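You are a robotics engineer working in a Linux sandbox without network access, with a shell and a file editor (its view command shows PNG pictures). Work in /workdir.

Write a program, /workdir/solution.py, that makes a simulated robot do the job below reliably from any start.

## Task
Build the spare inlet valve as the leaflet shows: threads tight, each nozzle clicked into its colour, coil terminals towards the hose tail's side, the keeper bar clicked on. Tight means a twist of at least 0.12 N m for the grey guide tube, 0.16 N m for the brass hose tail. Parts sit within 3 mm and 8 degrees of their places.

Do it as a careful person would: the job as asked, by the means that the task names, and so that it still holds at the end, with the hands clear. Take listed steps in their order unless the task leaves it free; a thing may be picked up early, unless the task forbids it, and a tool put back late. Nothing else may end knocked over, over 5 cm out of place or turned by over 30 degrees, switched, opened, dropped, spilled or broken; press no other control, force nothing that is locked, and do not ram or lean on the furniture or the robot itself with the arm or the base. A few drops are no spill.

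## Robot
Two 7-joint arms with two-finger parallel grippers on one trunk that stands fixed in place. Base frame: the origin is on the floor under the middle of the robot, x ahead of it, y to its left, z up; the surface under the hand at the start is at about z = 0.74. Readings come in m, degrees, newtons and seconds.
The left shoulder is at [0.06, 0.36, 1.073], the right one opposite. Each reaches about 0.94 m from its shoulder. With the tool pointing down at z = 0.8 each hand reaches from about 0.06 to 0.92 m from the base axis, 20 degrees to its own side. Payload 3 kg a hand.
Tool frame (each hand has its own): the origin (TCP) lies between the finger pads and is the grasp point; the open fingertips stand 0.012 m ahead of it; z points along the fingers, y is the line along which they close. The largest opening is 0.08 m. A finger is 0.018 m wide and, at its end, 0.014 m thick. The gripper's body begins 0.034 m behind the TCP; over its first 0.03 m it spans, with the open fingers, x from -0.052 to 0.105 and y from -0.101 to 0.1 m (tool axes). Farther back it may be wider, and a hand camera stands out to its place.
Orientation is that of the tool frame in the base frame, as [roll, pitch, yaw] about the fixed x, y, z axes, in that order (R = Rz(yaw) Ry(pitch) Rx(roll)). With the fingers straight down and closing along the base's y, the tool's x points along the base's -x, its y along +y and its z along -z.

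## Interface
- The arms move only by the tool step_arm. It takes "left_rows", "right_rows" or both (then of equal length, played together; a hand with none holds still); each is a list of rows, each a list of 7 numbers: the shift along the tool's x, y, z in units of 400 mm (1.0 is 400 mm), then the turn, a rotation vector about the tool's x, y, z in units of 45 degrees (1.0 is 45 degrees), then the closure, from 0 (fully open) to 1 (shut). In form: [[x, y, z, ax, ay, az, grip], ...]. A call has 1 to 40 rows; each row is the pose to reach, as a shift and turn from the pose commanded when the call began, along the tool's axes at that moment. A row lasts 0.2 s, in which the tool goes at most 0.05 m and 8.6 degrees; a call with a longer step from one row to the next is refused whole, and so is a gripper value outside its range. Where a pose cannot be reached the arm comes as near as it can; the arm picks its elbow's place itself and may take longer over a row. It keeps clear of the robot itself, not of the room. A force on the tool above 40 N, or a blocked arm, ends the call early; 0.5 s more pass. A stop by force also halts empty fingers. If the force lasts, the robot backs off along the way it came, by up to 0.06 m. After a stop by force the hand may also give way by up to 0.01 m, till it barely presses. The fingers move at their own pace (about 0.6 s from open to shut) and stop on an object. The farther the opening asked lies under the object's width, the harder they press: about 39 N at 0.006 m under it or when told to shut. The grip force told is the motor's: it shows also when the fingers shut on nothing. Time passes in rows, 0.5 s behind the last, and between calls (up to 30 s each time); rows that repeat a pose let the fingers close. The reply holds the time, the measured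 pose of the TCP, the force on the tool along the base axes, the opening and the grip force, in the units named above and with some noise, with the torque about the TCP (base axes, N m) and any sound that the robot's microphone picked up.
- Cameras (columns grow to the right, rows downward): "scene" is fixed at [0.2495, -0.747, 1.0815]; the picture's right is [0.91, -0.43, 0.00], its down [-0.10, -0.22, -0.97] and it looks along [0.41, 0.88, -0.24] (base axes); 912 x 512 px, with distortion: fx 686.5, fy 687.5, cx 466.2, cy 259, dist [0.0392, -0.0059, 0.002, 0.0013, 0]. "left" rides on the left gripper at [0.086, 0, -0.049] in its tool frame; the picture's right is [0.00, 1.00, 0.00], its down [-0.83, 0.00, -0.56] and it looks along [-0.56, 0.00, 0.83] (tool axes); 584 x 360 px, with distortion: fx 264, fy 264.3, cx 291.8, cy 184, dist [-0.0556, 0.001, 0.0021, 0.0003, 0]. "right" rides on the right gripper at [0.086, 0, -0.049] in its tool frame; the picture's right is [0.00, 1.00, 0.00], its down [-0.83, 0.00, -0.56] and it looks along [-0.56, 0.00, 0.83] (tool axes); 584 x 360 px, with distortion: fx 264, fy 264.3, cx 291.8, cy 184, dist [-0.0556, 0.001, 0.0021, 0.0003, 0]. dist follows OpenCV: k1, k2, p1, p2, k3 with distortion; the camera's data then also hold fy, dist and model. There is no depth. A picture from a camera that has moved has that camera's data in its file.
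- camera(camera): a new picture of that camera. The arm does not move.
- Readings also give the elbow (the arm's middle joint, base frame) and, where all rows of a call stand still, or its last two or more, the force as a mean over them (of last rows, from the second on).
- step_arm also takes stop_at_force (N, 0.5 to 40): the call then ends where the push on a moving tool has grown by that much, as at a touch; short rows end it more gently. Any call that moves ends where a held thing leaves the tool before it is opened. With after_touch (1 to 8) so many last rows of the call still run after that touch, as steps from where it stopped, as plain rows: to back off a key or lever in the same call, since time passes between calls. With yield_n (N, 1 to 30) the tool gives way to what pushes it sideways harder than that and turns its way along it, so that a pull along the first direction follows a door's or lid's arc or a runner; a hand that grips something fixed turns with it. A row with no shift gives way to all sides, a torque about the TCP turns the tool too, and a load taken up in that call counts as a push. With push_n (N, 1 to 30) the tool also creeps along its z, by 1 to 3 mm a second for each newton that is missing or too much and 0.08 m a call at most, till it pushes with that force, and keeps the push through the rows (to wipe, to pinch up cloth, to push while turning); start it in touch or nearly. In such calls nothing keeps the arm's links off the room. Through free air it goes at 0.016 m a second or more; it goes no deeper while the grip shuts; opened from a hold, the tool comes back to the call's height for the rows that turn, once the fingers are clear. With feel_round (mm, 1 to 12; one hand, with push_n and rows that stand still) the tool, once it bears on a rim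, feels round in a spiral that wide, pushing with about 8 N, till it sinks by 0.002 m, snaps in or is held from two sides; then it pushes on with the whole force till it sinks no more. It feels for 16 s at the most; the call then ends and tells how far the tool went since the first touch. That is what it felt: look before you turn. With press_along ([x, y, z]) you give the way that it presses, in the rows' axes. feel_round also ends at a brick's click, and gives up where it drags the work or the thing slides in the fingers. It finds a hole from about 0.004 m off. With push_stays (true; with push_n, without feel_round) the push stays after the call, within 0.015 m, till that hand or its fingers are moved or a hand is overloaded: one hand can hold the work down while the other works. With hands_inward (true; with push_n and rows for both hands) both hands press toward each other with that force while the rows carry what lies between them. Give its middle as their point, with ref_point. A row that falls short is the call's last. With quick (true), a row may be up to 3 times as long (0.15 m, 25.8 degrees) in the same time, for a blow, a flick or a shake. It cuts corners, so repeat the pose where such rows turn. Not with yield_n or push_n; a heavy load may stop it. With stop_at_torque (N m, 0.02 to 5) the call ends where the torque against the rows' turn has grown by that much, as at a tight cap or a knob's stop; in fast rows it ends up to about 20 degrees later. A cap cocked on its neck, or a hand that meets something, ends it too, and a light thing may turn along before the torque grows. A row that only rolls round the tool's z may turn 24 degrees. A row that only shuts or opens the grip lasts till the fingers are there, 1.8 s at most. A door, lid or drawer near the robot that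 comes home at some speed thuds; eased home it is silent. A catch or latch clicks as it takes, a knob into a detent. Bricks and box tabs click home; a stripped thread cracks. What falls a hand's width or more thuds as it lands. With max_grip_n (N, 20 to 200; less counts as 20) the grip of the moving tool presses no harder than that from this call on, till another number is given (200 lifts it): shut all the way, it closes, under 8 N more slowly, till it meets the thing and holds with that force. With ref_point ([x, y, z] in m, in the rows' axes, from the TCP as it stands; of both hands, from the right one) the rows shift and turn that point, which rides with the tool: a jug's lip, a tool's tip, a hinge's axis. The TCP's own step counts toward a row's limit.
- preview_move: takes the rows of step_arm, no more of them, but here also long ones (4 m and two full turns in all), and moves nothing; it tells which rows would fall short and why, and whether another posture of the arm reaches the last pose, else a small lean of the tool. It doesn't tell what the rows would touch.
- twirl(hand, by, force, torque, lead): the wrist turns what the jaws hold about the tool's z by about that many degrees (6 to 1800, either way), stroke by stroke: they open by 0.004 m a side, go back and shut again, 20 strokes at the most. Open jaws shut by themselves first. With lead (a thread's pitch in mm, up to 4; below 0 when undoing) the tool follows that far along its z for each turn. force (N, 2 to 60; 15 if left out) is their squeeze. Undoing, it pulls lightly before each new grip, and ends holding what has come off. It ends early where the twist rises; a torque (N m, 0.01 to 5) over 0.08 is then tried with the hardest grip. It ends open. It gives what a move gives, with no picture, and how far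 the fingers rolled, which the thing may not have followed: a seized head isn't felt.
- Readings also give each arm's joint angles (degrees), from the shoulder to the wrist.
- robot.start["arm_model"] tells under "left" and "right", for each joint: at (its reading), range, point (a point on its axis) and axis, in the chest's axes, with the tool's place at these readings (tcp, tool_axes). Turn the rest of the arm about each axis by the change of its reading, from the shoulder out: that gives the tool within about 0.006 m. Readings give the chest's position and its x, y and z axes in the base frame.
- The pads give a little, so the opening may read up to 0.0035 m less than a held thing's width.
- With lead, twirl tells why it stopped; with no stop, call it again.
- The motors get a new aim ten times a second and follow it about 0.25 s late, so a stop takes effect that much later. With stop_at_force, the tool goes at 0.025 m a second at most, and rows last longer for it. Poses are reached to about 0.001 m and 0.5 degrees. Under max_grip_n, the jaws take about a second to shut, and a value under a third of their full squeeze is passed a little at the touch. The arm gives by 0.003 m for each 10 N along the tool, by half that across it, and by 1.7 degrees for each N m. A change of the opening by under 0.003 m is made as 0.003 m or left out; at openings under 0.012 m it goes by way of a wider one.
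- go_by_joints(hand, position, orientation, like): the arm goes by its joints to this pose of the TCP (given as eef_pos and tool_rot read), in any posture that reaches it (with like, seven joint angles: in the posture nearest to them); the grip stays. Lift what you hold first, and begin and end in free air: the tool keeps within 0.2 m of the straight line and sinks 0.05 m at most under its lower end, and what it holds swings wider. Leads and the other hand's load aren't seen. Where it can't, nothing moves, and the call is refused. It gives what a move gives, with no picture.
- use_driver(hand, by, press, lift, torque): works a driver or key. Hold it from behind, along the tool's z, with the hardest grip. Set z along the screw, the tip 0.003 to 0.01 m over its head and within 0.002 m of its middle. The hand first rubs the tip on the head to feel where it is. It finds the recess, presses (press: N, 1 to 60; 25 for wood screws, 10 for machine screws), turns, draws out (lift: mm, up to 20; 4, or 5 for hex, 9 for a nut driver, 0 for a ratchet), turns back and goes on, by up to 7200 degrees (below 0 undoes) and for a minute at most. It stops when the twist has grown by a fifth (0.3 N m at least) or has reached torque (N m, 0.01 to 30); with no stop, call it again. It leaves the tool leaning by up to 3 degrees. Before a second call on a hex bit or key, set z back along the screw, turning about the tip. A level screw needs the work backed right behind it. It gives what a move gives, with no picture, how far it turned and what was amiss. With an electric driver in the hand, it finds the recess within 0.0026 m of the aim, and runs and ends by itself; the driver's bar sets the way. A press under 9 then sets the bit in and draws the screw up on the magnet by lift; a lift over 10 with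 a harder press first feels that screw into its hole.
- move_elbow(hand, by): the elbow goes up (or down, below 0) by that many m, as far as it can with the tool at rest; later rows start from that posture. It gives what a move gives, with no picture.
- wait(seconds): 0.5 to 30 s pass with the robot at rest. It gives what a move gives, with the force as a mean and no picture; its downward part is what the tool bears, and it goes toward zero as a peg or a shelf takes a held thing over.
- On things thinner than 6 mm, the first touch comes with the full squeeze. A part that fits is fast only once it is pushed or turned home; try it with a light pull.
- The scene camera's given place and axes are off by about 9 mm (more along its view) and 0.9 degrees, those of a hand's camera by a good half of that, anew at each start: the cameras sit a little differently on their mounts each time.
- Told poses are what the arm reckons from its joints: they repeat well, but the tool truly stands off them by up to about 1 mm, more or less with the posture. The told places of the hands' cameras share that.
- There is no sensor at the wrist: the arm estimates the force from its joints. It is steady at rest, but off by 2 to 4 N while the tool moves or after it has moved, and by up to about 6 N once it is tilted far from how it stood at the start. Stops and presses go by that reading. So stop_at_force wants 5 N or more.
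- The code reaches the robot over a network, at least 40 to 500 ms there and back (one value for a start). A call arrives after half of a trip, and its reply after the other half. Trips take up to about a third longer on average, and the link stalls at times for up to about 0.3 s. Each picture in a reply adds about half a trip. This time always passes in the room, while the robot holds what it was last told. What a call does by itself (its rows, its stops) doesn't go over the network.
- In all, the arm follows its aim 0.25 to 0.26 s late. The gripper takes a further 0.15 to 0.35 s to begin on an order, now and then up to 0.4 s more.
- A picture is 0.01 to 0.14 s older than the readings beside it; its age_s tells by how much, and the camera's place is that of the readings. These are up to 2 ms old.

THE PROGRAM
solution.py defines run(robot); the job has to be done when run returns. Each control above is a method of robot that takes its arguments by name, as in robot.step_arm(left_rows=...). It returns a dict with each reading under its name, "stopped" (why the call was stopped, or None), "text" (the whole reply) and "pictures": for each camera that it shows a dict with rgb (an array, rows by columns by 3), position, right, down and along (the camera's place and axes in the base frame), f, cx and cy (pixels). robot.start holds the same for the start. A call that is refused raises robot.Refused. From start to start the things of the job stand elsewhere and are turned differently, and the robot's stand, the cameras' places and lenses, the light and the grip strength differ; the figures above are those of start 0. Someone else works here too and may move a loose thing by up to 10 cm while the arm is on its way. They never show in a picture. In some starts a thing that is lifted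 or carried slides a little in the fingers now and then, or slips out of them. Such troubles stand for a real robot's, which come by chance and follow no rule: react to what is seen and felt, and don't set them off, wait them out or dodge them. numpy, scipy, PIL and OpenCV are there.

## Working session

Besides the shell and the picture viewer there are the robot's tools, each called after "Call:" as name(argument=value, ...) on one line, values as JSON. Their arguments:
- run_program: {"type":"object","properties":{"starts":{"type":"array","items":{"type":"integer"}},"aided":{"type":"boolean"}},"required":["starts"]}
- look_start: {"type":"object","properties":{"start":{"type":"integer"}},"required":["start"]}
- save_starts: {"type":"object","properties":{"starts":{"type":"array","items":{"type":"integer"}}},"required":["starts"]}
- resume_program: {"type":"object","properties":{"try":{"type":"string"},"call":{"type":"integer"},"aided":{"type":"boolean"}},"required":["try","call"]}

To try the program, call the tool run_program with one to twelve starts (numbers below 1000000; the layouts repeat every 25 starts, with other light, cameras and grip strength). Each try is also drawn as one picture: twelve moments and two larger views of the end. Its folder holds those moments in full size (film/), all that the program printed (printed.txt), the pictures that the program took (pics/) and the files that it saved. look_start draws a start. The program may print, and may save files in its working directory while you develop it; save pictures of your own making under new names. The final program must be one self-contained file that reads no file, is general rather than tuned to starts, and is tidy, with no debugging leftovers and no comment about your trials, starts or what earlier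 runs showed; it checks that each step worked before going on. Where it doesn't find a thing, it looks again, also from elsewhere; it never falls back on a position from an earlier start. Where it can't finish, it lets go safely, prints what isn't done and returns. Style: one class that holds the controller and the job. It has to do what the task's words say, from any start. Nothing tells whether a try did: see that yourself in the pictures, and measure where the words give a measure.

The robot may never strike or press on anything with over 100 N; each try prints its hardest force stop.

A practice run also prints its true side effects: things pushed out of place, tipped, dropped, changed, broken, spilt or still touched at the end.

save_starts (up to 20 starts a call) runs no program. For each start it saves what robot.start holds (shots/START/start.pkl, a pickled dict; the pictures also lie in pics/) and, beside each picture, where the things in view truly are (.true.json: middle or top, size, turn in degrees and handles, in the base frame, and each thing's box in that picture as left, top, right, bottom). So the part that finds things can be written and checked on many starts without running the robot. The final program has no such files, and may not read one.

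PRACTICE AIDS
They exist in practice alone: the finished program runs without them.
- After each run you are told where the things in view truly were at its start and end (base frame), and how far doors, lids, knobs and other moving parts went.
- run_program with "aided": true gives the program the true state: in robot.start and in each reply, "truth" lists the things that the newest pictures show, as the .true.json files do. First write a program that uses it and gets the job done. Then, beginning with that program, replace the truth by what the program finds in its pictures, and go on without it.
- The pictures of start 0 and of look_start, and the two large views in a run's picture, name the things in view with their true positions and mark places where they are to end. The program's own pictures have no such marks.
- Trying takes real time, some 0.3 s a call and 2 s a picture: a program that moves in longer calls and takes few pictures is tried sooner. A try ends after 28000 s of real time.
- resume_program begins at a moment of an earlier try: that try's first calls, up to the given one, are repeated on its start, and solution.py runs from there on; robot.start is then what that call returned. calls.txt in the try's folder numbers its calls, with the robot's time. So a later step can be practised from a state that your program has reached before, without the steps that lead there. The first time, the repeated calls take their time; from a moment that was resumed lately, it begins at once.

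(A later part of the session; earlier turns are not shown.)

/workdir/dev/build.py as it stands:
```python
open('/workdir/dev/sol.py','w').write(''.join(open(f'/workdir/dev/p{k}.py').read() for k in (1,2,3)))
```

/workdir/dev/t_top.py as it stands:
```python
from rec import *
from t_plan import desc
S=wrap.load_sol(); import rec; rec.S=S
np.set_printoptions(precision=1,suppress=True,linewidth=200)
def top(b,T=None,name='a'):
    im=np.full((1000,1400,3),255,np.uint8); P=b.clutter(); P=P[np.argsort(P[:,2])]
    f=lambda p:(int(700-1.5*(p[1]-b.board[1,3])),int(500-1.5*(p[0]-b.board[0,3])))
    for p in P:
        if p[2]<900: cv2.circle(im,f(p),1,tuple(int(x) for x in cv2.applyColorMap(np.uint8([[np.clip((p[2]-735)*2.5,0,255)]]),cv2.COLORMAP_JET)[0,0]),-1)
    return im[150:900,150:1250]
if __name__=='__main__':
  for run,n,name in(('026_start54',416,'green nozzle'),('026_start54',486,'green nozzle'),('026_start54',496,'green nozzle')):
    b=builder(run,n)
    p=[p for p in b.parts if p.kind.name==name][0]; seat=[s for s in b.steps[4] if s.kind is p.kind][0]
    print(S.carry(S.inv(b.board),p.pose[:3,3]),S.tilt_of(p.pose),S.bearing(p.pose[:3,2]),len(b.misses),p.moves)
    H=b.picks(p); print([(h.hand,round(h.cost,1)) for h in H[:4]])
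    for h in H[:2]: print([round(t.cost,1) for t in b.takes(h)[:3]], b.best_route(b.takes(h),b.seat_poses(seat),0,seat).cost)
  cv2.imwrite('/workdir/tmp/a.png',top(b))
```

```bash
cd /workdir; sed -n 1,400p dev/p3.py
```

```text
# ---------------------------------------------------------------- the job

def seats_of(kinds, x, ys, entry, rest, home):
    """Places in the valve, with the heights of a part's foot: clear above it, first resting, and home."""
    return [Record(kind=kind, x=x, y=y, entry=entry, rest=rest, home=home, done=False, checked=False, faults=0)
            for kind, y in zip(kinds, ys)]


def station(hand, x, y, z, yaw):
    """A pose with the tool down, given for the left hand and mirrored for the right."""
    return shift(x, SIDE[hand] * y, z) @ turn(Z, SIDE[hand] * yaw) @ DOWN


TIGHT = {TAIL.name: 0.16, TUBE.name: 0.12}
CLICKING = [kind.name for kind in (*NOZZLES, BAR)]
PEEKS = [shift(0, 40, -50), shift(0, -40, -50), shift(0, 40, -95)]
RETREAT = 70
PATIENCE = 3
STRAY = 7
SURVEY = [(520, 220, 990, 0), (720, 260, 970, 0), (660, 400, 970, -90), (660, 130, 950, -90)]
SEARCHES = [[(770, 330, 920, 0), (800, 230, 920, 70), (620, 300, 920, 50), (690, 100, 920, 20), (520, 90, 920, -20)],
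            [(790, 450, 900, -60), (560, 450, 900, -50), (500, 330, 900, 30), (580, 220, 900, -130),
             (770, 170, 900, -70), (610, 60, 890, -45), (680, 200, 890, -100)]]


class ValveBuilder:
    """Controls both arms and their cameras, and builds the valve."""

    def __init__(self, robot):
        self.robot, self.reading = robot, robot.start
        self.aim = {hand: self.tool(hand) for hand in SIDE}
        self.opening = {hand: self.width(hand) for hand in SIDE}
        self.held, self.clicked = dict.fromkeys(SIDE), False
        self.cameras = {}
        for hand in SIDE:
            told = inv(self.tool(hand)) @ camera_pose(robot.start["pictures"][hand])
            self.cameras[hand] = Record(told=told, mount=told.copy(), white=None)
        self.board = self.body = self.leaflet = None
        self.parts, self.steps, self.misses, self.mishaps = [], [], [], 0

    # ------------------------------------------------------------ arms

    def tool(self, hand):
        pose = shift(*1000 * np.asarray(self.reading[hand + "_eef_pos"]))
        pose[:3, :3] = Rotation.from_euler("xyz", self.reading[hand + "_tool_rot"], degrees=True).as_matrix()
        return pose

    def width(self, hand):
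        return 1000 * self.reading[hand + "_gripper_width"]

    def push(self, hand):
        return norm(self.reading[hand + "_contact_force"])

    def play(self, paths, **options):
        """Runs each hand through its list of up to 40 poses. Returns why that stopped early, or None."""
        count, rows = max(map(len, paths.values())), {}
        for hand, path in paths.items():
            steps = [offset(np.eye(4), inv(self.aim[hand]) @ pose) for pose in (path + path[-1:] * count)[:count]]
            closure = float(np.clip(1 - self.opening[hand] / 80, 0, 1))
            rows[hand + "_rows"] = [[*step[:3] / 400, *step[3:] / 45, closure] for step in steps]
        self.reading = self.robot.step_arm(**rows, **options)
        self.clicked |= any(sound in str(self.reading.get("heard")) for sound in ("snap", "click"))
        for hand, path in paths.items():
            miss, free = offset(path[-1], self.tool(hand)), self.push(hand) < 6
            if self.reading["stopped"] or "push_n" in options or free and norm(miss) > 2.5:
                self.aim[hand] = self.tool(hand)
            else:
                self.aim[hand] = nudged(path[-1], 0.3 * miss * free)
        for hand, hold in self.held.items():
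            if hold and (self.width(hand) < 2.5 or not hold.rough and abs(self.width(hand) - hold.width) > 3):
                raise RuntimeError(f"the {hold.part.kind.name} slipped in the {hand} hand")
        return self.reading["stopped"]

    def follow(self, hand, poses):
        """Goes through the poses in free air."""
        while poses:
            leg, poses = poses[:40], poses[40:]
            stopped = self.play({hand: leg})
            if not stopped and norm(offset(self.tool(hand), leg[-1])) > 2.5:
                stopped = self.play({hand: glide(hand, self.aim[hand], leg[-1], 10)[:40]})
            if stopped or norm(offset(self.tool(hand), leg[-1])) > 8:
                raise RuntimeError(f"the {hand} hand did not get where it was sent ({stopped or 'out of reach'})")
            poses = poses and glide(hand, self.aim[hand], poses[0], 40) + poses[1:]

    def move(self, hand, goal, pace=20):
        self.follow(hand, glide(hand, self.aim[hand], goal, pace) + [goal])

    def feel(self, hand, goal, force=6, pace=2):
        """Goes straight to the goal, or till it touches something. Returns how far short it stopped."""
        pace = max(pace, norm(goal[:3, 3] - self.aim[hand][:3, 3]) / 39)
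        self.play({hand: glide(hand, self.aim[hand], goal, pace)}, stop_at_force=force)
        return norm(goal[:3, 3] - self.tool(hand)[:3, 3])

    def grip(self, hand, opening):
        self.opening[hand] = opening
        if self.play({hand: [self.aim[hand]]}):
            self.play({hand: [self.aim[hand]]})

    def clutter(self, but=None):
        """Points on all that is known on the table and not in a hand."""
        gone = [id(but)] + [id(hold.part) for hold in self.held.values() if hold]
        return np.vstack([carry(self.board, FIXED_SKIN), carry(self.body, BODY_SKIN), carry(self.leaflet, LEAFLET_SKIN)]
                         + [carry(part.pose, part.kind.skin) for part in self.parts if id(part) not in gone])

    def heights(self, margin):
        return relief(np.vstack([self.clutter(), carry(self.board, BOARD_SKIN)]), margin)

    def travel(self, hand, goal):
        """Goes over the things on the table to a pose. A part is carried low and slowly, so that it can't fall far."""
        hold, start = self.held[hand], self.aim[hand]
        skin = gripper_skin(max(self.opening[hand], self.width(hand)))
        if hold:
            skin = np.vstack([skin, carry(inv(hold.grasp), hold.part.kind.skin[::3])], dtype=np.float32)
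            heights, pace = self.heights(6) + 4, 14
        else:
            heights, pace = np.maximum(self.heights(14), self.board[2, 3] + 70), 40
        way = thinned(course(hand, start, goal, heights, skin, self.board, hug=bool(hold)), pace)
        self.follow(hand, glide(hand, start, way[0], pace) + way + glide(hand, way[-1], goal, min(pace / 2, 11)) + [goal])

    def twisted(self, hand):
        """How far the arm's two rolling joints have strayed from the posture with the elbow up."""
        return abs(np.array(self.reading[hand + "_joint angles"])[[2, 4]]).max()

    def park(self, hand):
        """Takes an empty hand out of the way, with its elbow up."""
        goal = station(hand, 480, 470, 960, 0)
        if self.twisted(hand) > 100:
            self.feel(hand, shift(z=max(960 - self.aim[hand][2, 3], 0)) @ self.aim[hand], force=20, pace=10)
        elif norm(offset(self.aim[hand], goal)) > 10:
            self.travel(hand, goal)
        if self.twisted(hand) > 30 and self.aim[hand][2, 3] > 890:
            self.reading = self.robot.go_by_joints(hand=hand, position=list(goal[:3, 3] / 1000),
                                                   orientation=[180, 0, 180], like=[-15, -10, 0, 148, 0, 42, -15])
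            self.aim[hand] = self.tool(hand)

    # ------------------------------------------------------------ seeing

    def look(self, hand):
        picture, camera, tool = self.robot.camera(camera=hand)["pictures"][hand], self.cameras[hand], self.tool(hand)
        tool[:3, :3] = camera_pose(picture)[:3, :3] @ camera.told[:3, :3].T
        rgb, lens = straightened(picture)
        if camera.white is None:
            camera.white = table_colour(rgb)
        return Record(hand=hand, tool=tool, mount=camera.mount, lens=lens, rgb=rgb, opening=self.width(hand),
                      smooth=cv2.GaussianBlur(rgb, (0, 0), 0.5), bits=colour_bits(rgb, camera.white), white=camera.white)

    def things(self, but=None):
        """The shape and pose of everything known on the table."""
        fixed = [(BODY, self.body), (LEAFLET, self.leaflet)] + [([solid], self.board) for solid in FIXTURES]
        return fixed + [(part.kind.shape, part.pose) for part in self.parts if part is not but]

    def obstacles(self, point, but):
        """Points on everything that a gripper near the point could touch."""
        points = self.clutter(but)
        reach = norm(points[:, :2] - point[:2], axis=1)
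        return points[(reach < 70) | ((reach < 200) & (points[:, 2] > point[2] - 25))]

    def sweep(self):
        """Wide pictures of the table from both hands."""
        views, aside = [], 20 * np.sin(self.mishaps * np.array([1, 2, 0, 3]))
        self.opening = dict.fromkeys(SIDE, 80)
        for place in SURVEY:
            goals = {hand: station(hand, *place + aside) for hand in SIDE}
            if self.play({hand: glide(hand, self.aim[hand], goal, 45) + [goal] * 2 for hand, goal in goals.items()}):
                raise RuntimeError("the arms were stopped while looking round")
            views += [self.look(hand) for hand in SIDE]
        return views

    def tour(self, hand, tools):
        """Pictures from one hand at some poses, each moved where needed to be within reach and clear of things."""
        self.park(OTHER[hand])
        self.opening[hand], views = 80, []
        for tool in tools:
            while np.isinf(strain(hand, tool)) and tool[0, 3] > 500:
                tool = shift(-8, 8 * np.sign(SIDE[hand] * SHOULDER[1] - tool[1, 3])) @ tool
            self.travel(hand, shift(z=max(lifts(self.heights(14), [tool], gripper_skin(80))[0], 0)) @ tool)
            views.append(self.look(hand))
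        return views

    def valve_views(self, hand):
        return self.tour(hand, [self.body @ station(hand, x, y, 129, yaw)
                                for x, y, yaw in ((-25, 0, -80), (-45, -20, 0), (-25, -20, 60))])

    def survey(self):
        """Finds the valve, calibrates both cameras on it and finds the parts."""
        for camera in self.cameras.values():
            camera.mount[:] = camera.told
        views = self.sweep()
        board = rough_board(views, 751)
        if board is None:
            raise RuntimeError("the work board was not found")
        self.board = self.body = calibrate_on_mat(views, board)
        self.leaflet = find_leaflet(views, self.board)
        if self.leaflet is None:
            self.leaflet = self.board @ shift(125, 0, -11) @ turn(Y, LEAFLET_LEAN)
        boards = {}
        for hand in ("right", "left"):
            wide = [view for view in views if view.hand == hand][-1]
            views += self.valve_views(hand)
            boards[hand], support = calibrate_on_body([wide] + views[-3:], self.board)
            if DBG: print("body", hand, boards[hand][:3, 3], support)
        if norm(offset(boards["left"], boards["right"])) > 3:
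            raise RuntimeError("the two cameras disagree on the valve body's place")
        self.board = self.body = nudged(boards["left"], offset(boards["left"], boards["right"]) / 2)
        self.steps = [seats_of([STRAINER], INLET_X, [0], 46, 22, 22), seats_of([TAIL], INLET_X, [0], 60, 29, 23.3),
                      seats_of([PLUNGER] * 4, 0, ROW, 46, 28, 28), seats_of([TUBE] * 4, 0, ROW, 66, 28.5, 24.3),
                      seats_of(port_nozzles(views, self.body), PORT_X, ROW, 45, 31, 25.5),
                      seats_of([COIL] * 4, 0, ROW, 91, 39.3, 39.3), seats_of([BAR], 0, [0], 91, 71, 69.5)]
        self.take_stock(views)

    def missing(self):
        """The names of the parts that the valve needs and that have not been found."""
        needed = Counter(seat.kind.name for step in self.steps for seat in step)
        return needed - Counter(part.kind.name for part in self.parts)

    def take_stock(self, views):
        """Finds the loose parts in the pictures, and looks from more places while one is missing."""
        for places in [[]] + SEARCHES:
            for hand in SIDE if places else []:
                views = views + self.tour(hand, [station(hand, *place) for place in places])
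            self.parts = [part for part in self.parts if part.seat]
            found = find_parts(views, self.things(), self.board)
            for part in sorted(found, key=lambda part: part.share + part.support, reverse=True):
                if part.kind.name in self.missing() or part.share + part.support > 1.25:
                    self.parts.append(part)
            if DBG: print("missing", self.missing())
            if not self.missing():
                break
        for seat in itertools.chain(*self.steps):
            home = self.seat_poses(seat)[0]
            for part in self.parts:
                if (part.kind is seat.kind and not part.seat and tilt_of(part.pose) < 15
                        and norm(offset(home, part.pose)[:3] * [1, 1, 0.5]) < 4
                        and not any(other.seat is seat for other in self.parts)):
                    part.seat, part.pose = seat, home if part.kind.name in TIGHT else part.pose

    def viewpoint(self, hand, part, hover):
        """A pose from which the camera sees the part from another side than it does from the hover pose."""
        middle, mount = middle_of(part.kind, part.pose), self.cameras[hand].mount
        points, things, best = self.obstacles(middle, part), self.things(part), (np.inf, hover @ shift(0, 40, -40))
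        for lean, spin, gap in itertools.product((0, 15, 30), SPINS, (100, 62)):
            tool = shift(*middle) @ leaning(hand, middle, lean) @ spin @ DOWN @ shift(z=-gap)
            eyes = [(pose @ mount)[:3, 3] for pose in (tool, hover)]
            cost = strain(hand, tool) + lean / 10 + (max(45 - angle(eyes[0] - middle, eyes[1] - middle), 0) / 10) ** 2
            cost += abs(posture(hand, tool)[2] - posture(hand, hover)[2]) / 60 + abs(gap - 62) / 20
            if part.kind is COIL:
                cost += min(abs(bearing(-carry(inv(part.pose), eye))) / 20 for eye in eyes) ** 2
            if cost < best[0]:
                cost += crowding(shift(z=-15) @ tool, self.opening[hand], points, self.board)
                best = min(best, (cost + 8 * hidden_share(part, things, eyes[0]), tool), key=lambda option: option[0])
        return best[1]

    def inspect(self, hand, part, hover):
        """Measures a loose part's pose from close by. Returns False for a coil whose label could not be read."""
        views, kind, middle = [], part.kind, middle_of(part.kind, part.pose)
        for tool in (self.viewpoint(hand, part, hover), hover):
            self.travel(hand, tool)
            views.append(self.look(hand))
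        things = self.things(part)
        found = identify([kind], middle, [window(view, things, middle, kind.colour) for view in views],
                         things, self.board, [part.pose])
        if found is None:
            raise RuntimeError(f"the {kind.name} is not where it was")
        vote = sum(label_vote(view, found.pose) for view in views) if kind is COIL else 1
        if DBG: print("inspect", found.share, found.support, offset(part.pose, found.pose), vote)
        part.pose = found.pose @ COIL_OVER if vote < -0.1 else found.pose
        return vote != 0

    def measure_body(self):
        """Measures the body anew, since it has play in its cradle. Returns the pictures taken."""
        hand = min(SIDE, key=lambda hand: norm(self.aim[hand][:2, 3] - self.body[:2, 3]))
        views = self.valve_views(hand)
        sights, doubt = sights_of(views, self.things()[1:]), [3, 3, 0.01, 1e-3, 1e-3, 2]
        body, support = max((refine(BODY, self.body, sights, doubt, (*wide, 2.5, 2, 1.5, 1.5, 1.5))
                             for wide in ((), (9, 7, 6, 5, 4, 3))), key=lambda fit: fit[1])
        if DBG: print("review body", offset(self.body, body)[[0, 1, 5]], support)
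        if support < 0.28:
            raise RuntimeError("the valve body has left its place")
        for part in self.parts:
            if part.seat:
                part.pose = body @ inv(self.body) @ part.pose
        self.body = body
        return views

    def review(self, seats):
        """Looks at the parts in these seats. One that is off its place is set right, one that is gone is sought."""
        views = self.measure_body()
        for part in [part for part in self.parts if any(part.seat is seat for seat in seats)]:
            kind, seat, sights = part.kind, part.seat, sights_of(views, self.things(part))
            shape = [solid for solid in kind.shape if seat.home + solid.high[2] > 36]
            pose, support = max((refine(shape, start, sights, [1, 1, 2, 3, 3, 8 if kind is COIL else 1],
                                        (4, 3, 2.5, 2, 1.5, 1.5)) for start in spun(kind, part.pose)),
                                key=lambda fit: fit[1])
            share, miss = share_shown(kind.shape, part.pose, kind.colour, sights), offset(part.pose, pose)
            if DBG: print(kind.name[:4], miss, share, support, [round(float(label_vote(view, pose)), 2) for view in views if kind is COIL])
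            if share < 0.2 or share < 0.6 and support < 0.3:
                seat.done, part.seat = False, None
            elif kind.name not in CLICKING and (norm(miss[:3]) > 2.8 or abs(miss[5]) > 4):
                seat.faults += 1
                seat.done = seat.faults > PATIENCE
                part.pose = part.pose if seat.done or kind.name in TIGHT else pose
            seat.checked = seat.done
        if gone := [seat for seat in seats if not any(part.seat is seat for part in self.parts)]:
            raise RuntimeError(f"a {gone[0].kind.name} is not in its seat")

    # ------------------------------------------------------------ planning

    def try_grasp(self, hand, part, grasp, points, rough):
        """A hold on a part near the grasp, with the best opening and clear of the ground, or None."""
        width, middle, _ = bite(part.kind, grasp)
        if not 0 < width < 62 or abs(middle) > 0.6 and not rough:
            return None
        best = Record(cost=np.inf)
        for slack, drag, price in [(10, 0, 0), (5, 0, 2)] + [(26, 8, 1), (26, -8, 1)] * (part.kind is BAR):
            tool = part.pose @ grasp @ shift(y=middle + drag)
            short = shortfall(tool, width + slack, points, self.board)
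            if short < 9 and price < best.cost:
                cost = price + (short / 4) ** 2 + crowding(tool @ shift(z=-short), width + slack, points, self.board)
                if cost < best.cost:
                    best = Record(hand=hand, part=part, grasp=grasp @ shift(0, middle, -short), width=width,
                                  slack=slack, drag=drag, rough=rough, cost=cost, giver=None)
        if np.isfinite(best.cost):
            final, _, length = bite(part.kind, best.grasp)
            if final > width - 0.7 and length > 1.5 and fits_part(part.kind, best.grasp, width):
                best.cost += max(5 - length, 0) / 2
                return best
        return None

    def picks(self, part, rough=False):
        """The holds on a loose part, cheapest first: by its top if it stands, else by its foot, or any rough one."""
        kind, tilt, middle = part.kind, tilt_of(part.pose), middle_of(part.kind, part.pose)
        first = turn(Z, bearing(part.pose[2, :3]) if tilt > 5 and (tilt > 45 or kind is not COIL) else 0)
        points, holds = self.obstacles(middle, part), []
        for hand in SIDE:
            if rough:
                poses, costs = rough_grasps(part)
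            elif tilt < 45:
                poses, costs = grasps([kind.top], LEANS, SPINS[[6, 18]] if kind is BAR else first @ SPINS)
                costs += slant(poses) / 8
            else:
                poses, costs = grasps(kind.foot, LEANS + tilt, first @ FINE_SPINS)
            tools = part.pose @ poses
            costs += np.where(slant(tools) < 38, slant(tools) / 12, np.inf) + 6 * abs(tools[:, 2, 1])
            costs += strain(hand, tools) + abs(posture(hand, tools)[2] - posture(hand, self.aim[hand])[2]) / 100
            costs += norm(self.aim[hand][:3, 3] - middle) / 250
            for miss in self.misses:
                alike = np.exp(-norm(tools[:, :3, :3] - miss[:3, :3], axis=(1, 2)) ** 2 / 0.2)
                costs += (norm(tools[:, :3, 3] - miss[:3, 3], axis=1) < 15) * (2 + 8 * alike)
            least, ranks = np.inf, np.linspace(0, 1, 9000, endpoint=False) ** 2 * np.isfinite(costs).sum()
            for k in np.argsort(costs)[np.unique(np.int32(ranks))]:
                if costs[k] >= least + (10 if tilt < 45 and not rough else 1.5):
                    break
                if hold := self.try_grasp(hand, part, poses[k], points, rough):
                    hold.cost += costs[k]
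                    least = min(least, hold.cost)
                    holds.append(hold)
        return sorted(holds, key=lambda hold: hold.cost)

    def setting(self, hold, poses, points):
        """The cost of the best of some poses in which to let go of a held part, and that pose."""
        tools = np.array(poses) @ hold.grasp
        costs = strain(hold.hand, tools) + abs(posture(hold.hand, tools)[2] - 45) / 200
        best = np.inf, None
        for k in np.argsort(costs):
            if costs[k] < best[0]:
                cost = costs[k] + crowding(tools[k], hold.width + 7, points, self.board)
                best = (cost, poses[k]) if cost < best[0] else best
        return best

    def seat_poses(self, seat):
        return [self.body @ shift(seat.x, seat.y, seat.home) @ turn(Z, degrees) for degrees in seat.kind.turns]

    def spare_poses(self, part, upright):
        """Poses on the freest other spot of the mat that both hands reach: upright, or lying with the top away."""
        spots = carry(self.board, [(x, y, 0) for x in range(-125, 80, 10) for y in range(-270, 280, 10)])
        points = self.clutter(part)
        free, roomy = (KDTree(points[points[:, 2] > self.board[2, 3] + height, :2]).query(spots[:, :2])[0]
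                       for height in (1, 32))
        reach = np.hypot(spots[:, 0] - SHOULDER[0], abs(spots[:, 1]) + SHOULDER[1])
        way = norm(spots - part.pose[:3, 3], axis=1)
        spot = spots[np.argmax(np.minimum(free, 32 + part.kind.size) + np.minimum(roomy, 125) / 3
                               - np.maximum(reach - 760, 0) - (reach + way) / 80 - 30 * np.exp(-way / 40))]
        if upright:
            return list(shift(*spot) @ SPINS)
        lying = turn(Z, -bearing(part.pose[:3, 2])) @ shift(*-middle_of(part.kind, part.pose)) @ part.pose
        lying = shift(z=1 - lowest(part.kind.shape, lying)) @ lying
        return [shift(*spot) @ turn(Z, yaw) @ lying for yaw in range(-60, 61, 15)]

    def best_route(self, holds, poses, price, seat=None):
        """The cheapest of some holds on a part, together with one of the poses to set it in."""
        best = Record(cost=np.inf)
        points = self.obstacles(poses[0][:3, 3], holds[0].part) if holds else None
        for hold in holds:
            if price + hold.cost < best.cost:
                cost, pose = self.setting(hold, poses, points)
                if price + hold.cost + cost < best.cost:
                    best = Record(cost=price + hold.cost + cost, hold=hold, pose=pose, seat=seat)
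        return best
```

```bash
cd /workdir; sed -n 400,810p dev/p3.py
```

```text
        return best

    def takes(self, pick):
        """The holds by which the other hand can take a part over by its top, cheapest first."""
        kind, hand, holds = pick.part.kind, OTHER[pick.hand], []
        giver = carry(pick.grasp, np.vstack([skin_of(fingers(pick.width + 4)), HAND_SKIN]))
        first = turn(Z, bearing(pick.grasp[:3, 1]) + 90)
        for grasp in grasps([kind.top], LEANS[:-2], first @ SPINS[np.r_[-6:7]])[0]:
            width, middle, _ = bite(kind, grasp)
            if (abs(middle) < 0.6 and gap_to(giver, HAND, grasp) > 6 and fits_part(kind, grasp, width)
                    and gap_to(giver, fingers(width + 10), grasp) > 1.9):
                meeting = shift(self.board[0, 3] - 90, 0, self.board[2, 3] + 70)
                meeting = meeting @ meeting_attitude(pick.hand, pick.grasp, grasp)
                cost = (pick.cost + strain(pick.hand, meeting @ pick.grasp) + strain(hand, meeting @ grasp)
                        + slant(grasp) / 8 + angle(grasp[:3, 1], -pick.grasp[:3, 1]) / 30)
                holds.append(Record(hand=hand, part=pick.part, grasp=grasp, width=width, slack=10, drag=0,
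                                    rough=False, cost=cost, giver=pick))
        return sorted(holds, key=lambda hold: hold.cost)

    def meeting(self, take):
        """The pose for a part, low and well within the table, in which one hand passes it to the other."""
        pick = take.giver
        giving = [pick.grasp @ shift(z=-back) for back in (0, RETREAT / 2, RETREAT)]
        taking = [take.grasp @ pose for pose in [np.eye(4), shift(z=-28), *PEEKS]]
        skin = np.vstack([take.part.kind.skin[::3]] + [carry(tool, gripper_skin(pick.width + 8)) for tool in giving]
                         + [carry(tool, gripper_skin(take.width + 20)) for tool in taking], dtype=np.float32)[::2]
        attitude = meeting_attitude(pick.hand, pick.grasp, take.grasp)
        poses = np.array([self.board @ shift(x, y) @ turn(X, tip) @ attitude for x in range(-120, 81, 20)
                          for y in range(-210, 211, 30) for tip in (-15, 0, 15)])
        poses[:, 2, 3] += lifts(self.heights(12), poses, skin)
        costs = risk(self.board, poses[:, :3, 3]) + norm(poses[:, :3, 3] - self.aim[pick.hand][:3, 3], axis=1) / 20
        for hand, tools in ((pick.hand, giving), (take.hand, taking)):
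            costs += 10 * sum(strain(hand, poses @ tool) for tool in tools)
        return poses[costs.argmin()]

    def route(self, part, seat):
        """The best hold on a part with the pose to bring it to: its seat, or else a better place. Or None."""
        upright = tilt_of(part.pose) < 45
        holds = self.picks(part)
        if not upright:
            holds = sorted((hold for pick in holds[:4] for hold in self.takes(pick)), key=lambda hold: hold.cost)
        routes, price = [Record(cost=np.inf)], 12 + 20 * part.moves if part.moves <= PATIENCE else np.inf
        if seat and (upright or part.kind is not COIL):
            routes.append(self.best_route(holds, self.seat_poses(seat), 0, seat))
        if part.kind not in NOZZLES and part.kind is not BAR:
            routes.append(self.best_route(holds, self.spare_poses(part, True), price if upright else 6))
        if min(route.cost for route in routes) > 16:
            routes.append(self.best_route(self.picks(part, rough=True), self.spare_poses(part, upright), price))
        return min(routes, key=lambda route: route.cost)

    # ------------------------------------------------------------ handling

    def close_on(self, hold):
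        self.grip(hold.hand, 0)
        width = self.width(hold.hand)
        if not max(3, 0 if hold.rough else hold.width - 4) < width < hold.width + 2.5:
            raise RuntimeError(f"the {hold.hand} hand missed the {hold.part.kind.name}")
        self.held[hold.hand], hold.width = hold, width

    def let_go(self, hand):
        self.held[hand] = None
        self.grip(hand, min(self.width(hand) + 8, 80))

    def reach_for(self, hold, pose):
        """Goes from near by to a grasp on a part in a pose, and closes the fingers."""
        goal = pose @ hold.grasp @ shift(y=hold.drag)
        self.opening[hold.hand] = hold.width + hold.slack
        self.move(hold.hand, goal @ shift(z=-28), pace=15)
        if all(self.feel(hold.hand, goal, force=8, pace=4) > 2.5 for _ in range(2)):
            raise RuntimeError(f"the {hold.hand} hand met something on its way to the {hold.part.kind.name}")
        self.close_on(hold)

    def hand_over(self, take):
        pick, kind = take.giver, take.part.kind
        self.travel(pick.hand, self.meeting(take) @ pick.grasp)
        pose = self.tool(pick.hand) @ inv(pick.grasp)
        self.opening[take.hand] = take.width + take.slack + 10
        self.travel(take.hand, pose @ take.grasp @ PEEKS[2])
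        views = []
        for peek in PEEKS[:2]:
            self.move(take.hand, pose @ take.grasp @ peek, pace=30)
            views.append(self.look(take.hand))
        jaws = fingers(self.width(pick.hand)), self.tool(pick.hand)
        found, share = locate(kind, pose, views, [jaws], [range(-6, 7, 3), range(-3, 10, 3), range(-30, 31, 10)],
                              [2, 1, 2, 4, 8, 4], jaws[1])
        if DBG: print("handover", pose[:3, 3], offset(inv(jaws[1]) @ pose, inv(jaws[1]) @ found), share, locate.support)
        if share < 0.35:
            raise RuntimeError(f"the {kind.name} was not seen in the {pick.hand} hand")
        pick.grasp = inv(found) @ jaws[1]
        if angle(found[:3, 2], pose[:3, 2]) > 20:
            raise RuntimeError(f"the {kind.name} has swung in the {pick.hand} hand")
        self.reach_for(take, found)
        self.let_go(pick.hand)
        self.move(pick.hand, self.aim[pick.hand] @ shift(z=-RETREAT), pace=18)
        self.park(pick.hand)

    def set_down(self, hand, pose):
        hold = self.held[hand]
        self.travel(hand, shift(z=12) @ pose @ hold.grasp)
        self.feel(hand, shift(z=-5) @ pose @ hold.grasp)
        self.let_go(hand)
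        hold.part.pose = pose
        hold.part.moves += 1

    def foot(self, hand):
        """How high the held part's foot is in the valve."""
        return (inv(self.body) @ self.tool(hand) @ inv(self.held[hand].grasp))[2, 3]

    def touch(self, hand, seat):
        """Lowers the held part till it bears on something. Returns how far above its first rest in the seat that is."""
        for _ in range(4):
            before = self.foot(hand)
            self.feel(hand, shift(z=seat.home - 6 - before) @ self.aim[hand])
            if self.foot(hand) < seat.rest + 2.2 or self.foot(hand) > before - 1:
                break
        return self.foot(hand) - seat.rest

    def enter(self, hand, seat):
        """Lowers the held part into its seat, feeling for that if it bears on a rim. Returns whether it went in."""
        start = self.tool(hand)
        levels, down = [self.touch(hand, seat)], list(start[:3, :3].T @ -Z)
        while levels[-1] > 2.2 and len(levels) < 4 and (len(levels) == 1 or levels[-2] - levels[-1] > 2):
            self.play({hand: [self.aim[hand]] * 3}, push_n=8, feel_round=4, press_along=down)
            if norm(offset(start, self.tool(hand))[:2]) > STRAY:
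                return False
            levels.append(self.touch(hand, seat))
        if DBG: print("foot", np.array(levels), offset(start, self.tool(hand))[:2])
        return seat.home - seat.rest - 4.5 < levels[-1] < (12 if levels[0] - levels[-1] > 3.5 else 4.5)

    def press(self, hand, seat):
        """Presses down harder and harder, holding the line, till the catch is heard or the part goes no deeper."""
        spot = self.tool(hand)[:3, 3]
        for _ in range(16):
            if self.clicked or self.push(hand) > 29 or self.foot(hand) < seat.home - 6:
                break
            if self.play({hand: [shift(*0.7 * (spot - self.tool(hand)[:3, 3])[:2], -1.5) @ self.aim[hand]]}):
                break
        self.play({hand: glide(hand, self.aim[hand], self.tool(hand), 4)})
        if DBG: print("click", self.clicked, self.foot(hand) - seat.home)

    def click(self, hand, seat, pose):
        """Presses the held part home. One that was felt into its seat may lean, so it is brought back in line."""
        for share in (0.5, 1):
            aside = offset(self.tool(hand), pose @ self.held[hand].grasp)[:2]
            if norm(aside) > 1.2:
                self.feel(hand, shift(*share * aside) @ self.aim[hand], force=10)
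            self.press(hand, seat)
            if self.clicked:
                return True
        return False

    def caught(self, hand):
        """Whether the valve comes along with a light pull on the held part."""
        hold, start, before = self.held[hand], self.tool(hand), self.look(hand)
        self.feel(hand, shift(z=6) @ start, force=18)
        after, pull = self.look(hand), self.tool(hand)[2, 3] - start[2, 3]
        self.feel(hand, start, force=10)
        points = np.vstack([carry(self.body, BODY_SKIN)] + [
            carry(part.pose, part.kind.skin) for part in self.parts if part.seat and part is not hold.part])
        points = points[norm(points[:, :2] - start[:2, 3], axis=1) < 70]
        screens = sights_of([before], [(hold.part.kind.shape, start @ inv(hold.grasp)), *self.things(hold.part)])[0][1]
        rise = rise_of(points[in_sight(before, points, screens)], before, after)
        if DBG: print("caught", pull, rise)
        return pull < 3 or rise > 0.4 * pull

    def seat_held(self, hand, seat, pose):
        """Brings the held part home from above its seat and lets go. If that fails, it is drawn out again."""
        part, self.clicked = self.held[hand].part, False
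        try:
            home = self.enter(hand, seat)
            if home and part.kind.name in CLICKING:
                home = self.click(hand, seat, pose)
            if DBG and home and self.pulls: self.caught(hand)
            home = home or self.caught(hand)
        except RuntimeError:
            self.let_go(hand)
            raise
        if not home:
            part.seat = None
            self.move(hand, shift(z=seat.entry + 8 - self.foot(hand)) @ self.aim[hand], pace=5)
            raise RuntimeError(f"the {part.kind.name} did not go into its seat")
        part.pose, part.seat, seat.done = pose, seat, part.kind.name not in TIGHT
        if part.kind.name in CLICKING and not self.clicked:
            seat.faults += 1
            part.pose, seat.done = shift(z=3) @ pose, seat.faults > PATIENCE
            self.misses += [part.pose @ turn(Z, degrees) @ self.held[hand].grasp for degrees in (-15, 15, 165, 195)]
        self.let_go(hand)

    def reseat(self, part):
        """Grips a part that is in its seat but not home, sets it straight and brings it home."""
        pose = min(self.seat_poses(part.seat), key=lambda pose: norm(offset(pose, part.pose)))
        holds = [hold for hold in self.picks(part) if not hold.drag]
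        if not holds:
            raise RuntimeError(f"the {part.kind.name} cannot be reached in its seat")
        hold, hand = holds[0], holds[0].hand
        self.park(OTHER[hand])
        self.opening[hand] = hold.width + hold.slack
        self.travel(hand, part.pose @ hold.grasp @ shift(z=-40))
        self.reach_for(hold, part.pose)
        self.feel(hand, shift(z=part.pose[2, 3] - pose[2, 3]) @ pose @ hold.grasp, force=12)
        self.seat_held(hand, part.seat, pose)

    def strokes(self, hand, part):
        """The first grasp and the angle of the best strokes by which the hand can turn a part clockwise."""
        points, best = self.obstacles(part.pose[:3, 3], part), Record(cost=np.inf, hand=hand)
        for pitch in LEANS[:-2]:
            poses, costs = grasps([part.kind.top], [pitch], SPINS[::-1])
            width = bite(part.kind, poses[0])[0]
            costs += strain(hand, part.pose @ poses)
            costs += [np.isfinite(cost) and crowding(part.pose @ pose, width + 9, points, self.board)
                      for cost, pose in zip(costs, poses)]
            for start, count in itertools.product(range(24), range(4, 13)):
                cost = costs[np.arange(start, start + count + 1) % 24].mean() + abs(pitch) / 5 + 30 / count
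                if cost < best.cost:
                    best = Record(cost=cost, hand=hand, grasp=poses[start], width=width, angle=15 * count)
        return best

    def roll(self, hand, grasp, spins, opening):
        """Sets the fingers to an opening, then turns the hand clockwise about the axis of the part in the grasp."""
        self.opening[hand] = opening
        axis = self.aim[hand] @ (DOWN if slant(grasp) < 1 else inv(grasp))
        if stopped := self.play({hand: [axis @ turn(Z, -spin) @ inv(axis) @ self.aim[hand] for spin in spins]}):
            raise RuntimeError(f"the {hand} hand was stopped while screwing ({stopped})")

    def twist(self, hand, run):
        """Turns the part a little farther, and returns the twist that the wrist is rid of as the fingers open."""
        self.roll(hand, run.grasp, [0, 5, 8, 10, 11, 12], 0)
        loaded = self.reading[hand + "_torque"][2]
        self.grip(hand, run.width + 9)
        return loaded - self.reading[hand + "_torque"][2]

    def screw(self, part):
        """Runs a part down its thread, stroke by stroke, until it twice takes the twist that counts as tight."""
        run = min((self.strokes(hand, part) for hand in SIDE),
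                  key=lambda run: run.cost + norm(self.aim[run.hand][:3, 3] - part.pose[:3, 3]) / 200)
        if np.isinf(run.cost):
            raise RuntimeError(f"there is no room to turn the {part.kind.name}")
        hand, depth, proofs = run.hand, part.seat.rest - part.seat.home, 0
        if DBG: print("strokes", hand, run.angle, slant(run.grasp))
        self.park(OTHER[hand])
        self.opening[hand] = run.width + 9
        self.travel(hand, shift(z=depth) @ part.pose @ run.grasp)
        spins = np.linspace(0, run.angle, int(run.angle / (23 if slant(run.grasp) < 1 else 8)) + 2)
        for turned in range(run.angle, 2600, run.angle):
            self.roll(hand, run.grasp, spins, 0)
            if abs(self.width(hand) - run.width) > 4.5:
                part.seat = None
                raise RuntimeError(f"the {part.kind.name} is not in its seat")
            self.roll(hand, run.grasp, -spins, run.width + 9)
            left = depth - turned / 215
            start = shift(z=max(left, 0)) @ part.pose @ run.grasp
            self.move(hand, start, pace=10)
            if left < 0:
                twists = [self.twist(hand, run) for _ in range(3)]
                if DBG: print("twist", turned, np.array(twists))
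                proofs += sum(twist >= TIGHT[part.kind.name] for twist in twists)
                if proofs >= 2:
                    part.seat.done = True
                    return
                self.move(hand, start, pace=10)
        raise RuntimeError(f"the {part.kind.name} does not get tight")

    def choose(self, seats):
        """The route of the loose part that is easiest to fit next, and its seat."""
        options = [(part, seat) for seat in seats for part in self.parts if not part.seat and part.kind is seat.kind
                   and (seat is seats[0] or part.kind in NOZZLES)]
        if not options:
            raise RuntimeError(f"no {seats[0].kind.name} was found")
        best, goal = Record(cost=np.inf), None
        for part, seat in sorted(options, key=lambda option: tilt_of(option[0].pose) > 45):
            route = self.route(part, seat)
            if route.cost < best.cost:
                best, goal = route, seat
            if best.cost < 8:
                break
        if goal is None:
            raise RuntimeError(f"the {options[0][0].kind.name} cannot be reached")
        return best, goal

    def transfer(self, route, seat):
        """Looks at a route's part from close by, plans anew, and moves it into the seat or to a better place."""
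        pick = route.hold.giver or route.hold
        part, hover = pick.part, pick.part.pose @ pick.grasp @ shift(0, pick.drag, -40)
        self.misses.append(part.pose @ pick.grasp)
        self.park(OTHER[pick.hand])
        if self.twisted(pick.hand) > 42:
            self.park(pick.hand)
        self.opening[pick.hand] = min(pick.width + 24, 80)
        if not self.inspect(pick.hand, part, hover):
            self.inspect(pick.hand, part, hover)
        self.misses.pop()
        route = self.route(part, seat)
        if np.isinf(route.cost):
            raise RuntimeError(f"the {part.kind.name} cannot be reached")
        pick = route.hold.giver or route.hold
        if DBG: print("route", part.kind.name, part.pose[:3, 3], tilt_of(part.pose), route.cost, pick.hand, "rough" * pick.rough, "handover" * bool(route.hold.giver), "seat" * bool(route.seat))
        self.park(OTHER[pick.hand])
        self.misses.append(part.pose @ pick.grasp)
        hover = part.pose @ pick.grasp @ shift(0, pick.drag, -40)
        if norm(offset(self.aim[pick.hand], hover)) > 15:
            self.opening[pick.hand] = pick.width + pick.slack
            self.travel(pick.hand, hover)
        self.reach_for(pick, part.pose)
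        if route.hold.giver:
            self.hand_over(route.hold)
        self.misses.pop()
        hand = route.hold.hand
        if route.seat:
            self.travel(hand, shift(z=seat.entry - seat.home) @ route.pose @ route.hold.grasp)
            self.seat_held(hand, seat, route.pose)
        else:
            self.set_down(hand, route.pose)

    def advance(self, seats):
        """Does the next thing towards filling the seats."""
        if not any(part.seat is seat for part in self.parts for seat in seats):
            self.transfer(*self.choose(seats))
        for part in self.parts:
            if part.seat and not part.seat.done:
                if part.kind.name in TIGHT:
                    self.screw(part)
                else:
                    self.reseat(part)

    def may_roll_off(self, part):
        """Whether a part lies on the board so near its front edge that a jolt could send it off the table."""
        local = inv(self.board) @ part.pose
        return (tilt_of(local) > 45 and abs(local[1, 2]) > 0.4 and lowest(part.kind.shape, local) > -4
                and middle_of(part.kind, local)[0] < BOARD.low[0] + 18)

    def gets_walled_in(self, part):
        """Whether a hand reaches a part only by leaning over the valve, which is going to grow."""
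        middle = middle_of(part.kind, part.pose)
        x, y, _ = carry(inv(self.body), middle)
        return (part.kind is not STRAINER and part.kind is not TAIL and x > 60 and abs(y) < 130
                and all(np.isinf(strain(hand, shift(*middle) @ DOWN)) for hand in SIDE))

    def make_room(self):
        """Moves the parts that lie badly to free spots on the mat."""
        for lies_badly, part in itertools.product((self.may_roll_off, self.gets_walled_in), self.parts):
            if not part.seat and lies_badly(part):
                route = self.route(part, None)
                if np.isfinite(route.cost):
                    self.transfer(route, None)

    def clear_hands(self):
        """Takes both hands out of the way. A part that is still held is put down on the mat first."""
        for hand, hold in self.held.items():
            if hold and (self.width(hand) < 2.5 or self.held[OTHER[hand]] and not hold.giver):
                self.held[hand] = None
            elif hold:
                hold.rough = True
        for hand in sorted(SIDE, key=lambda hand: bool(self.held[hand])):
            if hold := self.held[hand]:
                poses = self.spare_poses(hold.part, bool(hold.giver) or tilt_of(hold.part.pose) < 45)
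                pose = self.setting(hold, poses, self.obstacles(poses[0][:3, 3], hold.part))[1]
                try:
                    self.set_down(hand, poses[0] if pose is None else pose)
                except RuntimeError:
                    self.held[hand] = None
                    self.feel(hand, shift(z=-100) @ self.aim[hand])
                    self.let_go(hand)
            elif self.opening[hand] == 0:
                self.let_go(hand)
            if self.aim[hand][2, 3] < 900:
                self.feel(hand, self.aim[hand] @ shift(z=-35), force=20, pace=5)
            if self.leaflet is not None:
                self.park(hand)

    def assemble(self):
        """Takes the leaflet's steps in their order, and looks at each before the next."""
        self.make_room()
        for step in self.steps:
            for _ in range(24):
                if seats := [seat for seat in step if not seat.done]:
                    self.advance(seats)
                elif not all(seat.checked for seat in step):
                    self.review(step)
            if seats := [seat for seat in step if not seat.checked]:
                raise RuntimeError(f"a {seats[0].kind.name} could not be brought to its seat")

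    def build(self):
        """Does the job. After a mishap it clears the hands, looks at everything again and goes on."""
        while self.mishaps < 16:
            try:
                if self.mishaps:
                    self.clear_hands()
                if not self.steps:
                    self.survey()
                elif self.mishaps:
                    self.take_stock(self.measure_body() + self.sweep())
                self.assemble()
                break
            except Exception as mishap:
                print(f"Mishap: {mishap}.")
                self.mishaps += 1
                if DBG: self.mishap()
        with contextlib.suppress(RuntimeError, self.robot.Refused):
            self.clear_hands()
        left = Counter(seat.kind.name for step in self.steps for seat in step if not seat.checked or seat.faults > PATIENCE)
        print(f"Not done: {dict(left) or 'all of it'}." if left or not self.steps else "The valve is built.")


def run(robot):
    ValveBuilder(robot).build()
```

```bash
cd /workdir; cat dev/t_x.py; cat dev/rec.py; cat dev/s.sh; head -c 3500 runs/026_start55/printed.txt; echo; ls runs/026_start55/rec | grep state | head -30
```

```text
from t_top import *
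for run in('016_start5','017_start30','026_start55'):
    b=builder(run,states(run)[0])
    if not hasattr(b,'board'): b.board=b.body
    p=[p for p in b.parts if p.kind is S.TUBE and b.gets_walled_in(p)][0]
    print(run,b.board[:2,3],S.carry(S.inv(b.board),p.pose[:3,3]),S.tilt_of(p.pose),S.bearing(p.pose[:3,2]),'leaf',(S.inv(b.board)@b.leaflet)[:3,3],S.bearing(b.leaflet[:3,1])-90)
    t0=time.time(); H=b.picks(p,True); print(time.time()-t0,[(h.hand,round(h.cost,1),S.slant(p.pose@h.grasp).round(),round(h.width),h.slack) for h in H[:4]]); print(desc(b.route(p,None)))
cv2.imwrite('/workdir/tmp/a.png',top(b)[:520,250:900])
import sys,glob,pickle,re,os,time
sys.path.insert(0,'/workdir/dev')
import build, wrap, numpy as np, cv2
S=wrap.load_sol()
def rdir(run): return glob.glob(f'/workdir/runs/{run}*' if '_' not in run else f'/workdir/runs/{run}')[0]
def rec(run,n): return pickle.load(open(f'{rdir(run)}/rec/{n}.pkl','rb'))[2]
def states(run): return sorted(int(re.search(r'state(\d+)',f)[1]) for f in glob.glob(rdir(run)+'/rec/state*'))
def builder(run,n):
    m=max([s for s in states(run) if s<=n] or states(run)[:1]); st=wrap.undump(S,f'{rdir(run)}/rec/state{m}.pkl')
    b=S.ValveBuilder.__new__(S.ValveBuilder); vars(b).update(st['vars']); return b
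def view(run,n,b):
    r=rec(run,n); m=n
    while 't' not in rec(run,m): m-=1
    b.reading=rec(run,m); h=next(iter(r['pictures']))
    b.robot=S.Record(camera=lambda camera:r); v=b.look(h); v.truth=r.get('truth'); return v
def calls(run,pat): return [int(m[1]) for m in re.finditer(r'^#(\d+) .*'+pat,open(rdir(run)+'/log.txt').read(),re.M)]
def draw(v,things,centre=None,half=70,zoom=3):
    im=np.clip(v.rgb*220/v.white.max(),0,255).astype(np.uint8)[...,::-1]; im=cv2.resize(im,None,fx=zoom,fy=zoom,interpolation=cv2.INTER_CUBIC)
    for k,(shape,pose) in enumerate(things):
        e=S.carry(S.inv(pose),S.eye_of(v)[:3,3]); p,_=S.outline(shape,e); p=p[~S.screened(shape,e,p)]
        for x,y in (S.project(v,S.carry(pose,p))+.5)*zoom-.5:
            if abs(x)+abs(y)<1e5: cv2.circle(im,(int(x),int(y)),1,[(0,0,255),(0,255,0),(0,255,255),(255,0,255)][k%4],-1)
    if centre is not None:
        c=S.project(v,centre)*zoom; im=cv2.getRectSubPix(im,(2*half*zoom,2*half*zoom),tuple(map(float,c)))
    return im
def sheet(ims,cols,name='a'):
    ims=list(ims)
    while len(ims)%cols: ims.append(ims[0]*0)
    cv2.imwrite(f'/workdir/tmp/{name}.png',np.vstack([np.hstack(ims[i:i+cols]) for i in range(0,len(ims),cols)]))
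#!/bin/bash
# s.sh RUN [from] [to] [width]: compact log lines
f=/workdir/runs/$1/log.txt
if [ -n "$2" ]; then sed -n "/^#$2 /,/^#$3 /p" $f; else cat $f; fi | sed -E "s/STOP stopped in row ([0-9]+) \((left|right) hand\): the force on the tool changed[^[]*/r\1 /; s/'stop_at_force': //; s/\['force .*(heard[^']*).*/\1/; s/\['force .*//; s/([a-z_]+>)+([a-z_]+)/\2/; s/ Tz[-0-9.]+//; s/\{'position.*//; s/np.float32//g" | cut -c1-${4:-110}
mishaps 8 done 9 real 1708 MB 220

state122.pkl
state132.pkl
state142.pkl
state152.pkl
state168.pkl
state213.pkl
state26.pkl
state276.pkl
state324.pkl
state345.pkl
state365.pkl
state385.pkl
state390.pkl
state410.pkl
state42.pkl
state431.pkl
state437.pkl
state457.pkl
state462.pkl
state482.pkl
state487.pkl
```

```bash
cd /workdir; dev/s.sh 026_start55 | grep -v '^#' | head -90; cat dev/t_top.py
```

```text
[849, 849]
leaflet 44.09
body right [758.18  11.69 751.33] 0.53
body left [757.51   9.5  750.92] 0.56
[0.84 0.88 0.78 0.76] [0. 0. 0. 0.]
64 6.02 [757. 245. 765.] ('guide tube', '0.96 0.43')
64 5.89 [644. -40. 765.] ('keeper bar', '0.88 0.36')
64 5.88 [709. 282. 769.] ('guide tube', '0.97 0.62')
64 4.77 [876.  55. 760.] ('guide tube', '0.93 0.29')
64 4.7 [905. 249. 759.] ('guide tube', '0.90 0.54')
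64 0.86 [740.  64. 758.] None
64 0.49 [804.  20. 751.] ('guide tube', '0.90 0.38')
64 0.45 [725.  97. 755.] None
64 0.44 [725. -75. 760.] None
64 0.43 [741.  27. 756.] None
64 0.43 [762. -66. 769.] None
64 0.4 [742. -52. 752.] None
32 5.93 [ 686. -124.  765.] ('coil', '0.96 0.38')
32 5.85 [ 754. -153.  767.] ('coil', '0.93 0.33')
32 5.64 [ 749. -205.  765.] ('coil', '0.93 0.44')
32 5.4 [ 604. -214.  764.] ('coil', '0.93 0.45')
32 1.83 [ 786. -343.  754.] ('blue nozzle', '0.82 0.47')
8 5.18 [663. 338. 762.] ('hose tail', '0.88 0.48')
8 1.31 [ 685. -317.  750.] ('yellow nozzle', '0.92 0.49')
4 1.98 [827. 228. 762.] ('strainer', '0.82 0.37')
2 1.88 [643. 241. 756.] ('plunger', '0.91 0.60')
2 1.85 [603.  72. 753.] ('plunger', '0.91 0.44')
2 1.56 [744. 193. 753.] ('plunger', '0.90 0.46')
2 1.53 [690. 179. 754.] ('plunger', '0.90 0.43')
2 0.13 [ 612. -296.  754.] None
1 1.99 [ 614. -290.  757.] ('red nozzle', '0.88 0.44')
16 2.37 [ 791. -293.  759.] ('green nozzle', '0.87 0.42')
missing Counter()
=== room state26
=== advance strainer state26 real 144 cpu 42
inspect 0.93 0.43 [  0.46  -0.08  -0.14   0.    -0.   -59.95] 1
route strainer [825.48 224.56 751.08] 0.0 6.04 left   seat
foot [-0.05] [ 0.3 -0.4]
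review body [-0.54 -0.76 -0.01] 0.59
stra [-0.74  0.26 -1.57  0.04  0.85 -0.  ] 0.75 0.66 []
=== advance hose tail state42 real 192 cpu 45
inspect 0.85 0.35 [-0.44 -0.36  0.01  0.   -0.   -0.  ] 1
route hose tail [667.38 340.11 740.11] 0.0 4.69 left   seat
foot [-0.24] [0.5 0.2]
strokes left 105 15.0
twist 1260 [0.16 0.09 0.11]
twist 1365 [0.15 0.07 0.11]
twist 1470 [0.23 0.08 0.1 ]
review body [ 0.38 -0.23 -0.28] 0.59
hose [-0.02  0.06 -0.46  0.07  0.65  0.  ] 0.8 0.38 []
=== advance plunger state122 real 532 cpu 48
inspect 0.97 0.53 [ -0.12  -0.03   0.02  -0.    -0.   -89.47] 1
route plunger [643.66 240.62 751.14] 0.0 0.41 left   seat
foot [0.09] [0.3 0.3]
=== advance plunger state132 real 559 cpu 49
inspect 0.96 0.48 [ 0.08  0.35  0.   -0.   -0.   -0.  ] 1
route plunger [603.68  70.84 751.13] 0.0 0.29 left   seat
foot [-0.21] [-0.3 -0.1]
=== advance plunger state142 real 586 cpu 51
inspect 0.95 0.49 [  0.31  -0.03  -0.03  -0.     0.   120.78] 1
route plunger [744.75 192.56 751.12] 0.0 1.64 left   seat
foot [-0.5] [0.3 0. ]
=== advance plunger state152 real 611 cpu 53
inspect 0.96 0.5 [ 0.37 -0.08 -0.07 -0.    0.   87.71] 1
route plunger [690.67 178.44 751.11] 0.0 3.13 left   seat
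foot [0.02] [0.1 0.2]
review body [-0.02 -0.02 -0.08] 0.49
plun [ 0.25  0.2  -0.8   0.15  0.45 -0.  ] 0.96 0.41 []
plun [-0.29 -0.08 -0.31  0.65  0.96  0.  ] 0.96 0.44 []
plun [ 0.02  0.09 -0.89 -0.18 -0.88 -0.  ] 0.91 0.5 []
plun [-0.12  0.12 -1.18 -0.5  -0.38 -0.  ] 0.91 0.48 []
=== advance guide tube state168 real 643 cpu 56
inspect 0.98 0.34 [-0.05 -0.   -0.09  0.   -0.    0.01] 1
route guide tube [757.19 244.66 751.05] 0.0 0.4 left   seat
foot [-0.41] [0.3 0. ]
strokes left 180 0.0
twist 1080 [0.11 0.17 0.1 ]
twist 1260 [0.14 0.17 0.26]
=== advance guide tube state213 real 783 cpu 58
inspect 0.98 0.4 [ 0.26 -0.67  0.1  -5.34  0.82 -2.21] 1
route guide tube [720.09 276.3  771.76] 104.75 3.45 left  handover seat
handover [677.49 220.66 818.33] [ 2.69 -1.1   1.34 -1.02 -0.7  -0.16] 0.98 0.37
foot [ 6.8 -1.1] [-0.4  2. ]
strokes left 180 0.0
twist 1080 [0.06 0.24 0.07]
twist 1260 [0.21 0.25 0.11]
=== advance guide tube state276 real 988 cpu 64
inspect 0.91 0.63 [1.07 0.04 0.08 0.15 0.44 0.17] 1
route guide tube [899.75 251.96 760.83] 105.27 4.77 left  handover seat
handover [758.01 100.24 857.15] [ 0.86 -0.11 -0.43 -0.36  0.13 -0.38] 0.97 0.37
from rec import *
from t_plan import desc
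S=wrap.load_sol(); import rec; rec.S=S
np.set_printoptions(precision=1,suppress=True,linewidth=200)
def top(b,T=None,name='a'):
    im=np.full((1000,1400,3),255,np.uint8); P=b.clutter(); P=P[np.argsort(P[:,2])]
    f=lambda p:(int(700-1.5*(p[1]-b.board[1,3])),int(500-1.5*(p[0]-b.board[0,3])))
    for p in P:
        if p[2]<900: cv2.circle(im,f(p),1,tuple(int(x) for x in cv2.applyColorMap(np.uint8([[np.clip((p[2]-735)*2.5,0,255)]]),cv2.COLORMAP_JET)[0,0]),-1)
    return im[150:900,150:1250]
if __name__=='__main__':
  for run,n,name in(('026_start54',416,'green nozzle'),('026_start54',486,'green nozzle'),('026_start54',496,'green nozzle')):
    b=builder(run,n)
    p=[p for p in b.parts if p.kind.name==name][0]; seat=[s for s in b.steps[4] if s.kind is p.kind][0]
    print(S.carry(S.inv(b.board),p.pose[:3,3]),S.tilt_of(p.pose),S.bearing(p.pose[:3,2]),len(b.misses),p.moves)
    H=b.picks(p); print([(h.hand,round(h.cost,1)) for h in H[:4]])
    for h in H[:2]: print([round(t.cost,1) for t in b.takes(h)[:3]], b.best_route(b.takes(h),b.seat_poses(seat),0,seat).cost)
  cv2.imwrite('/workdir/tmp/a.png',top(b))
```

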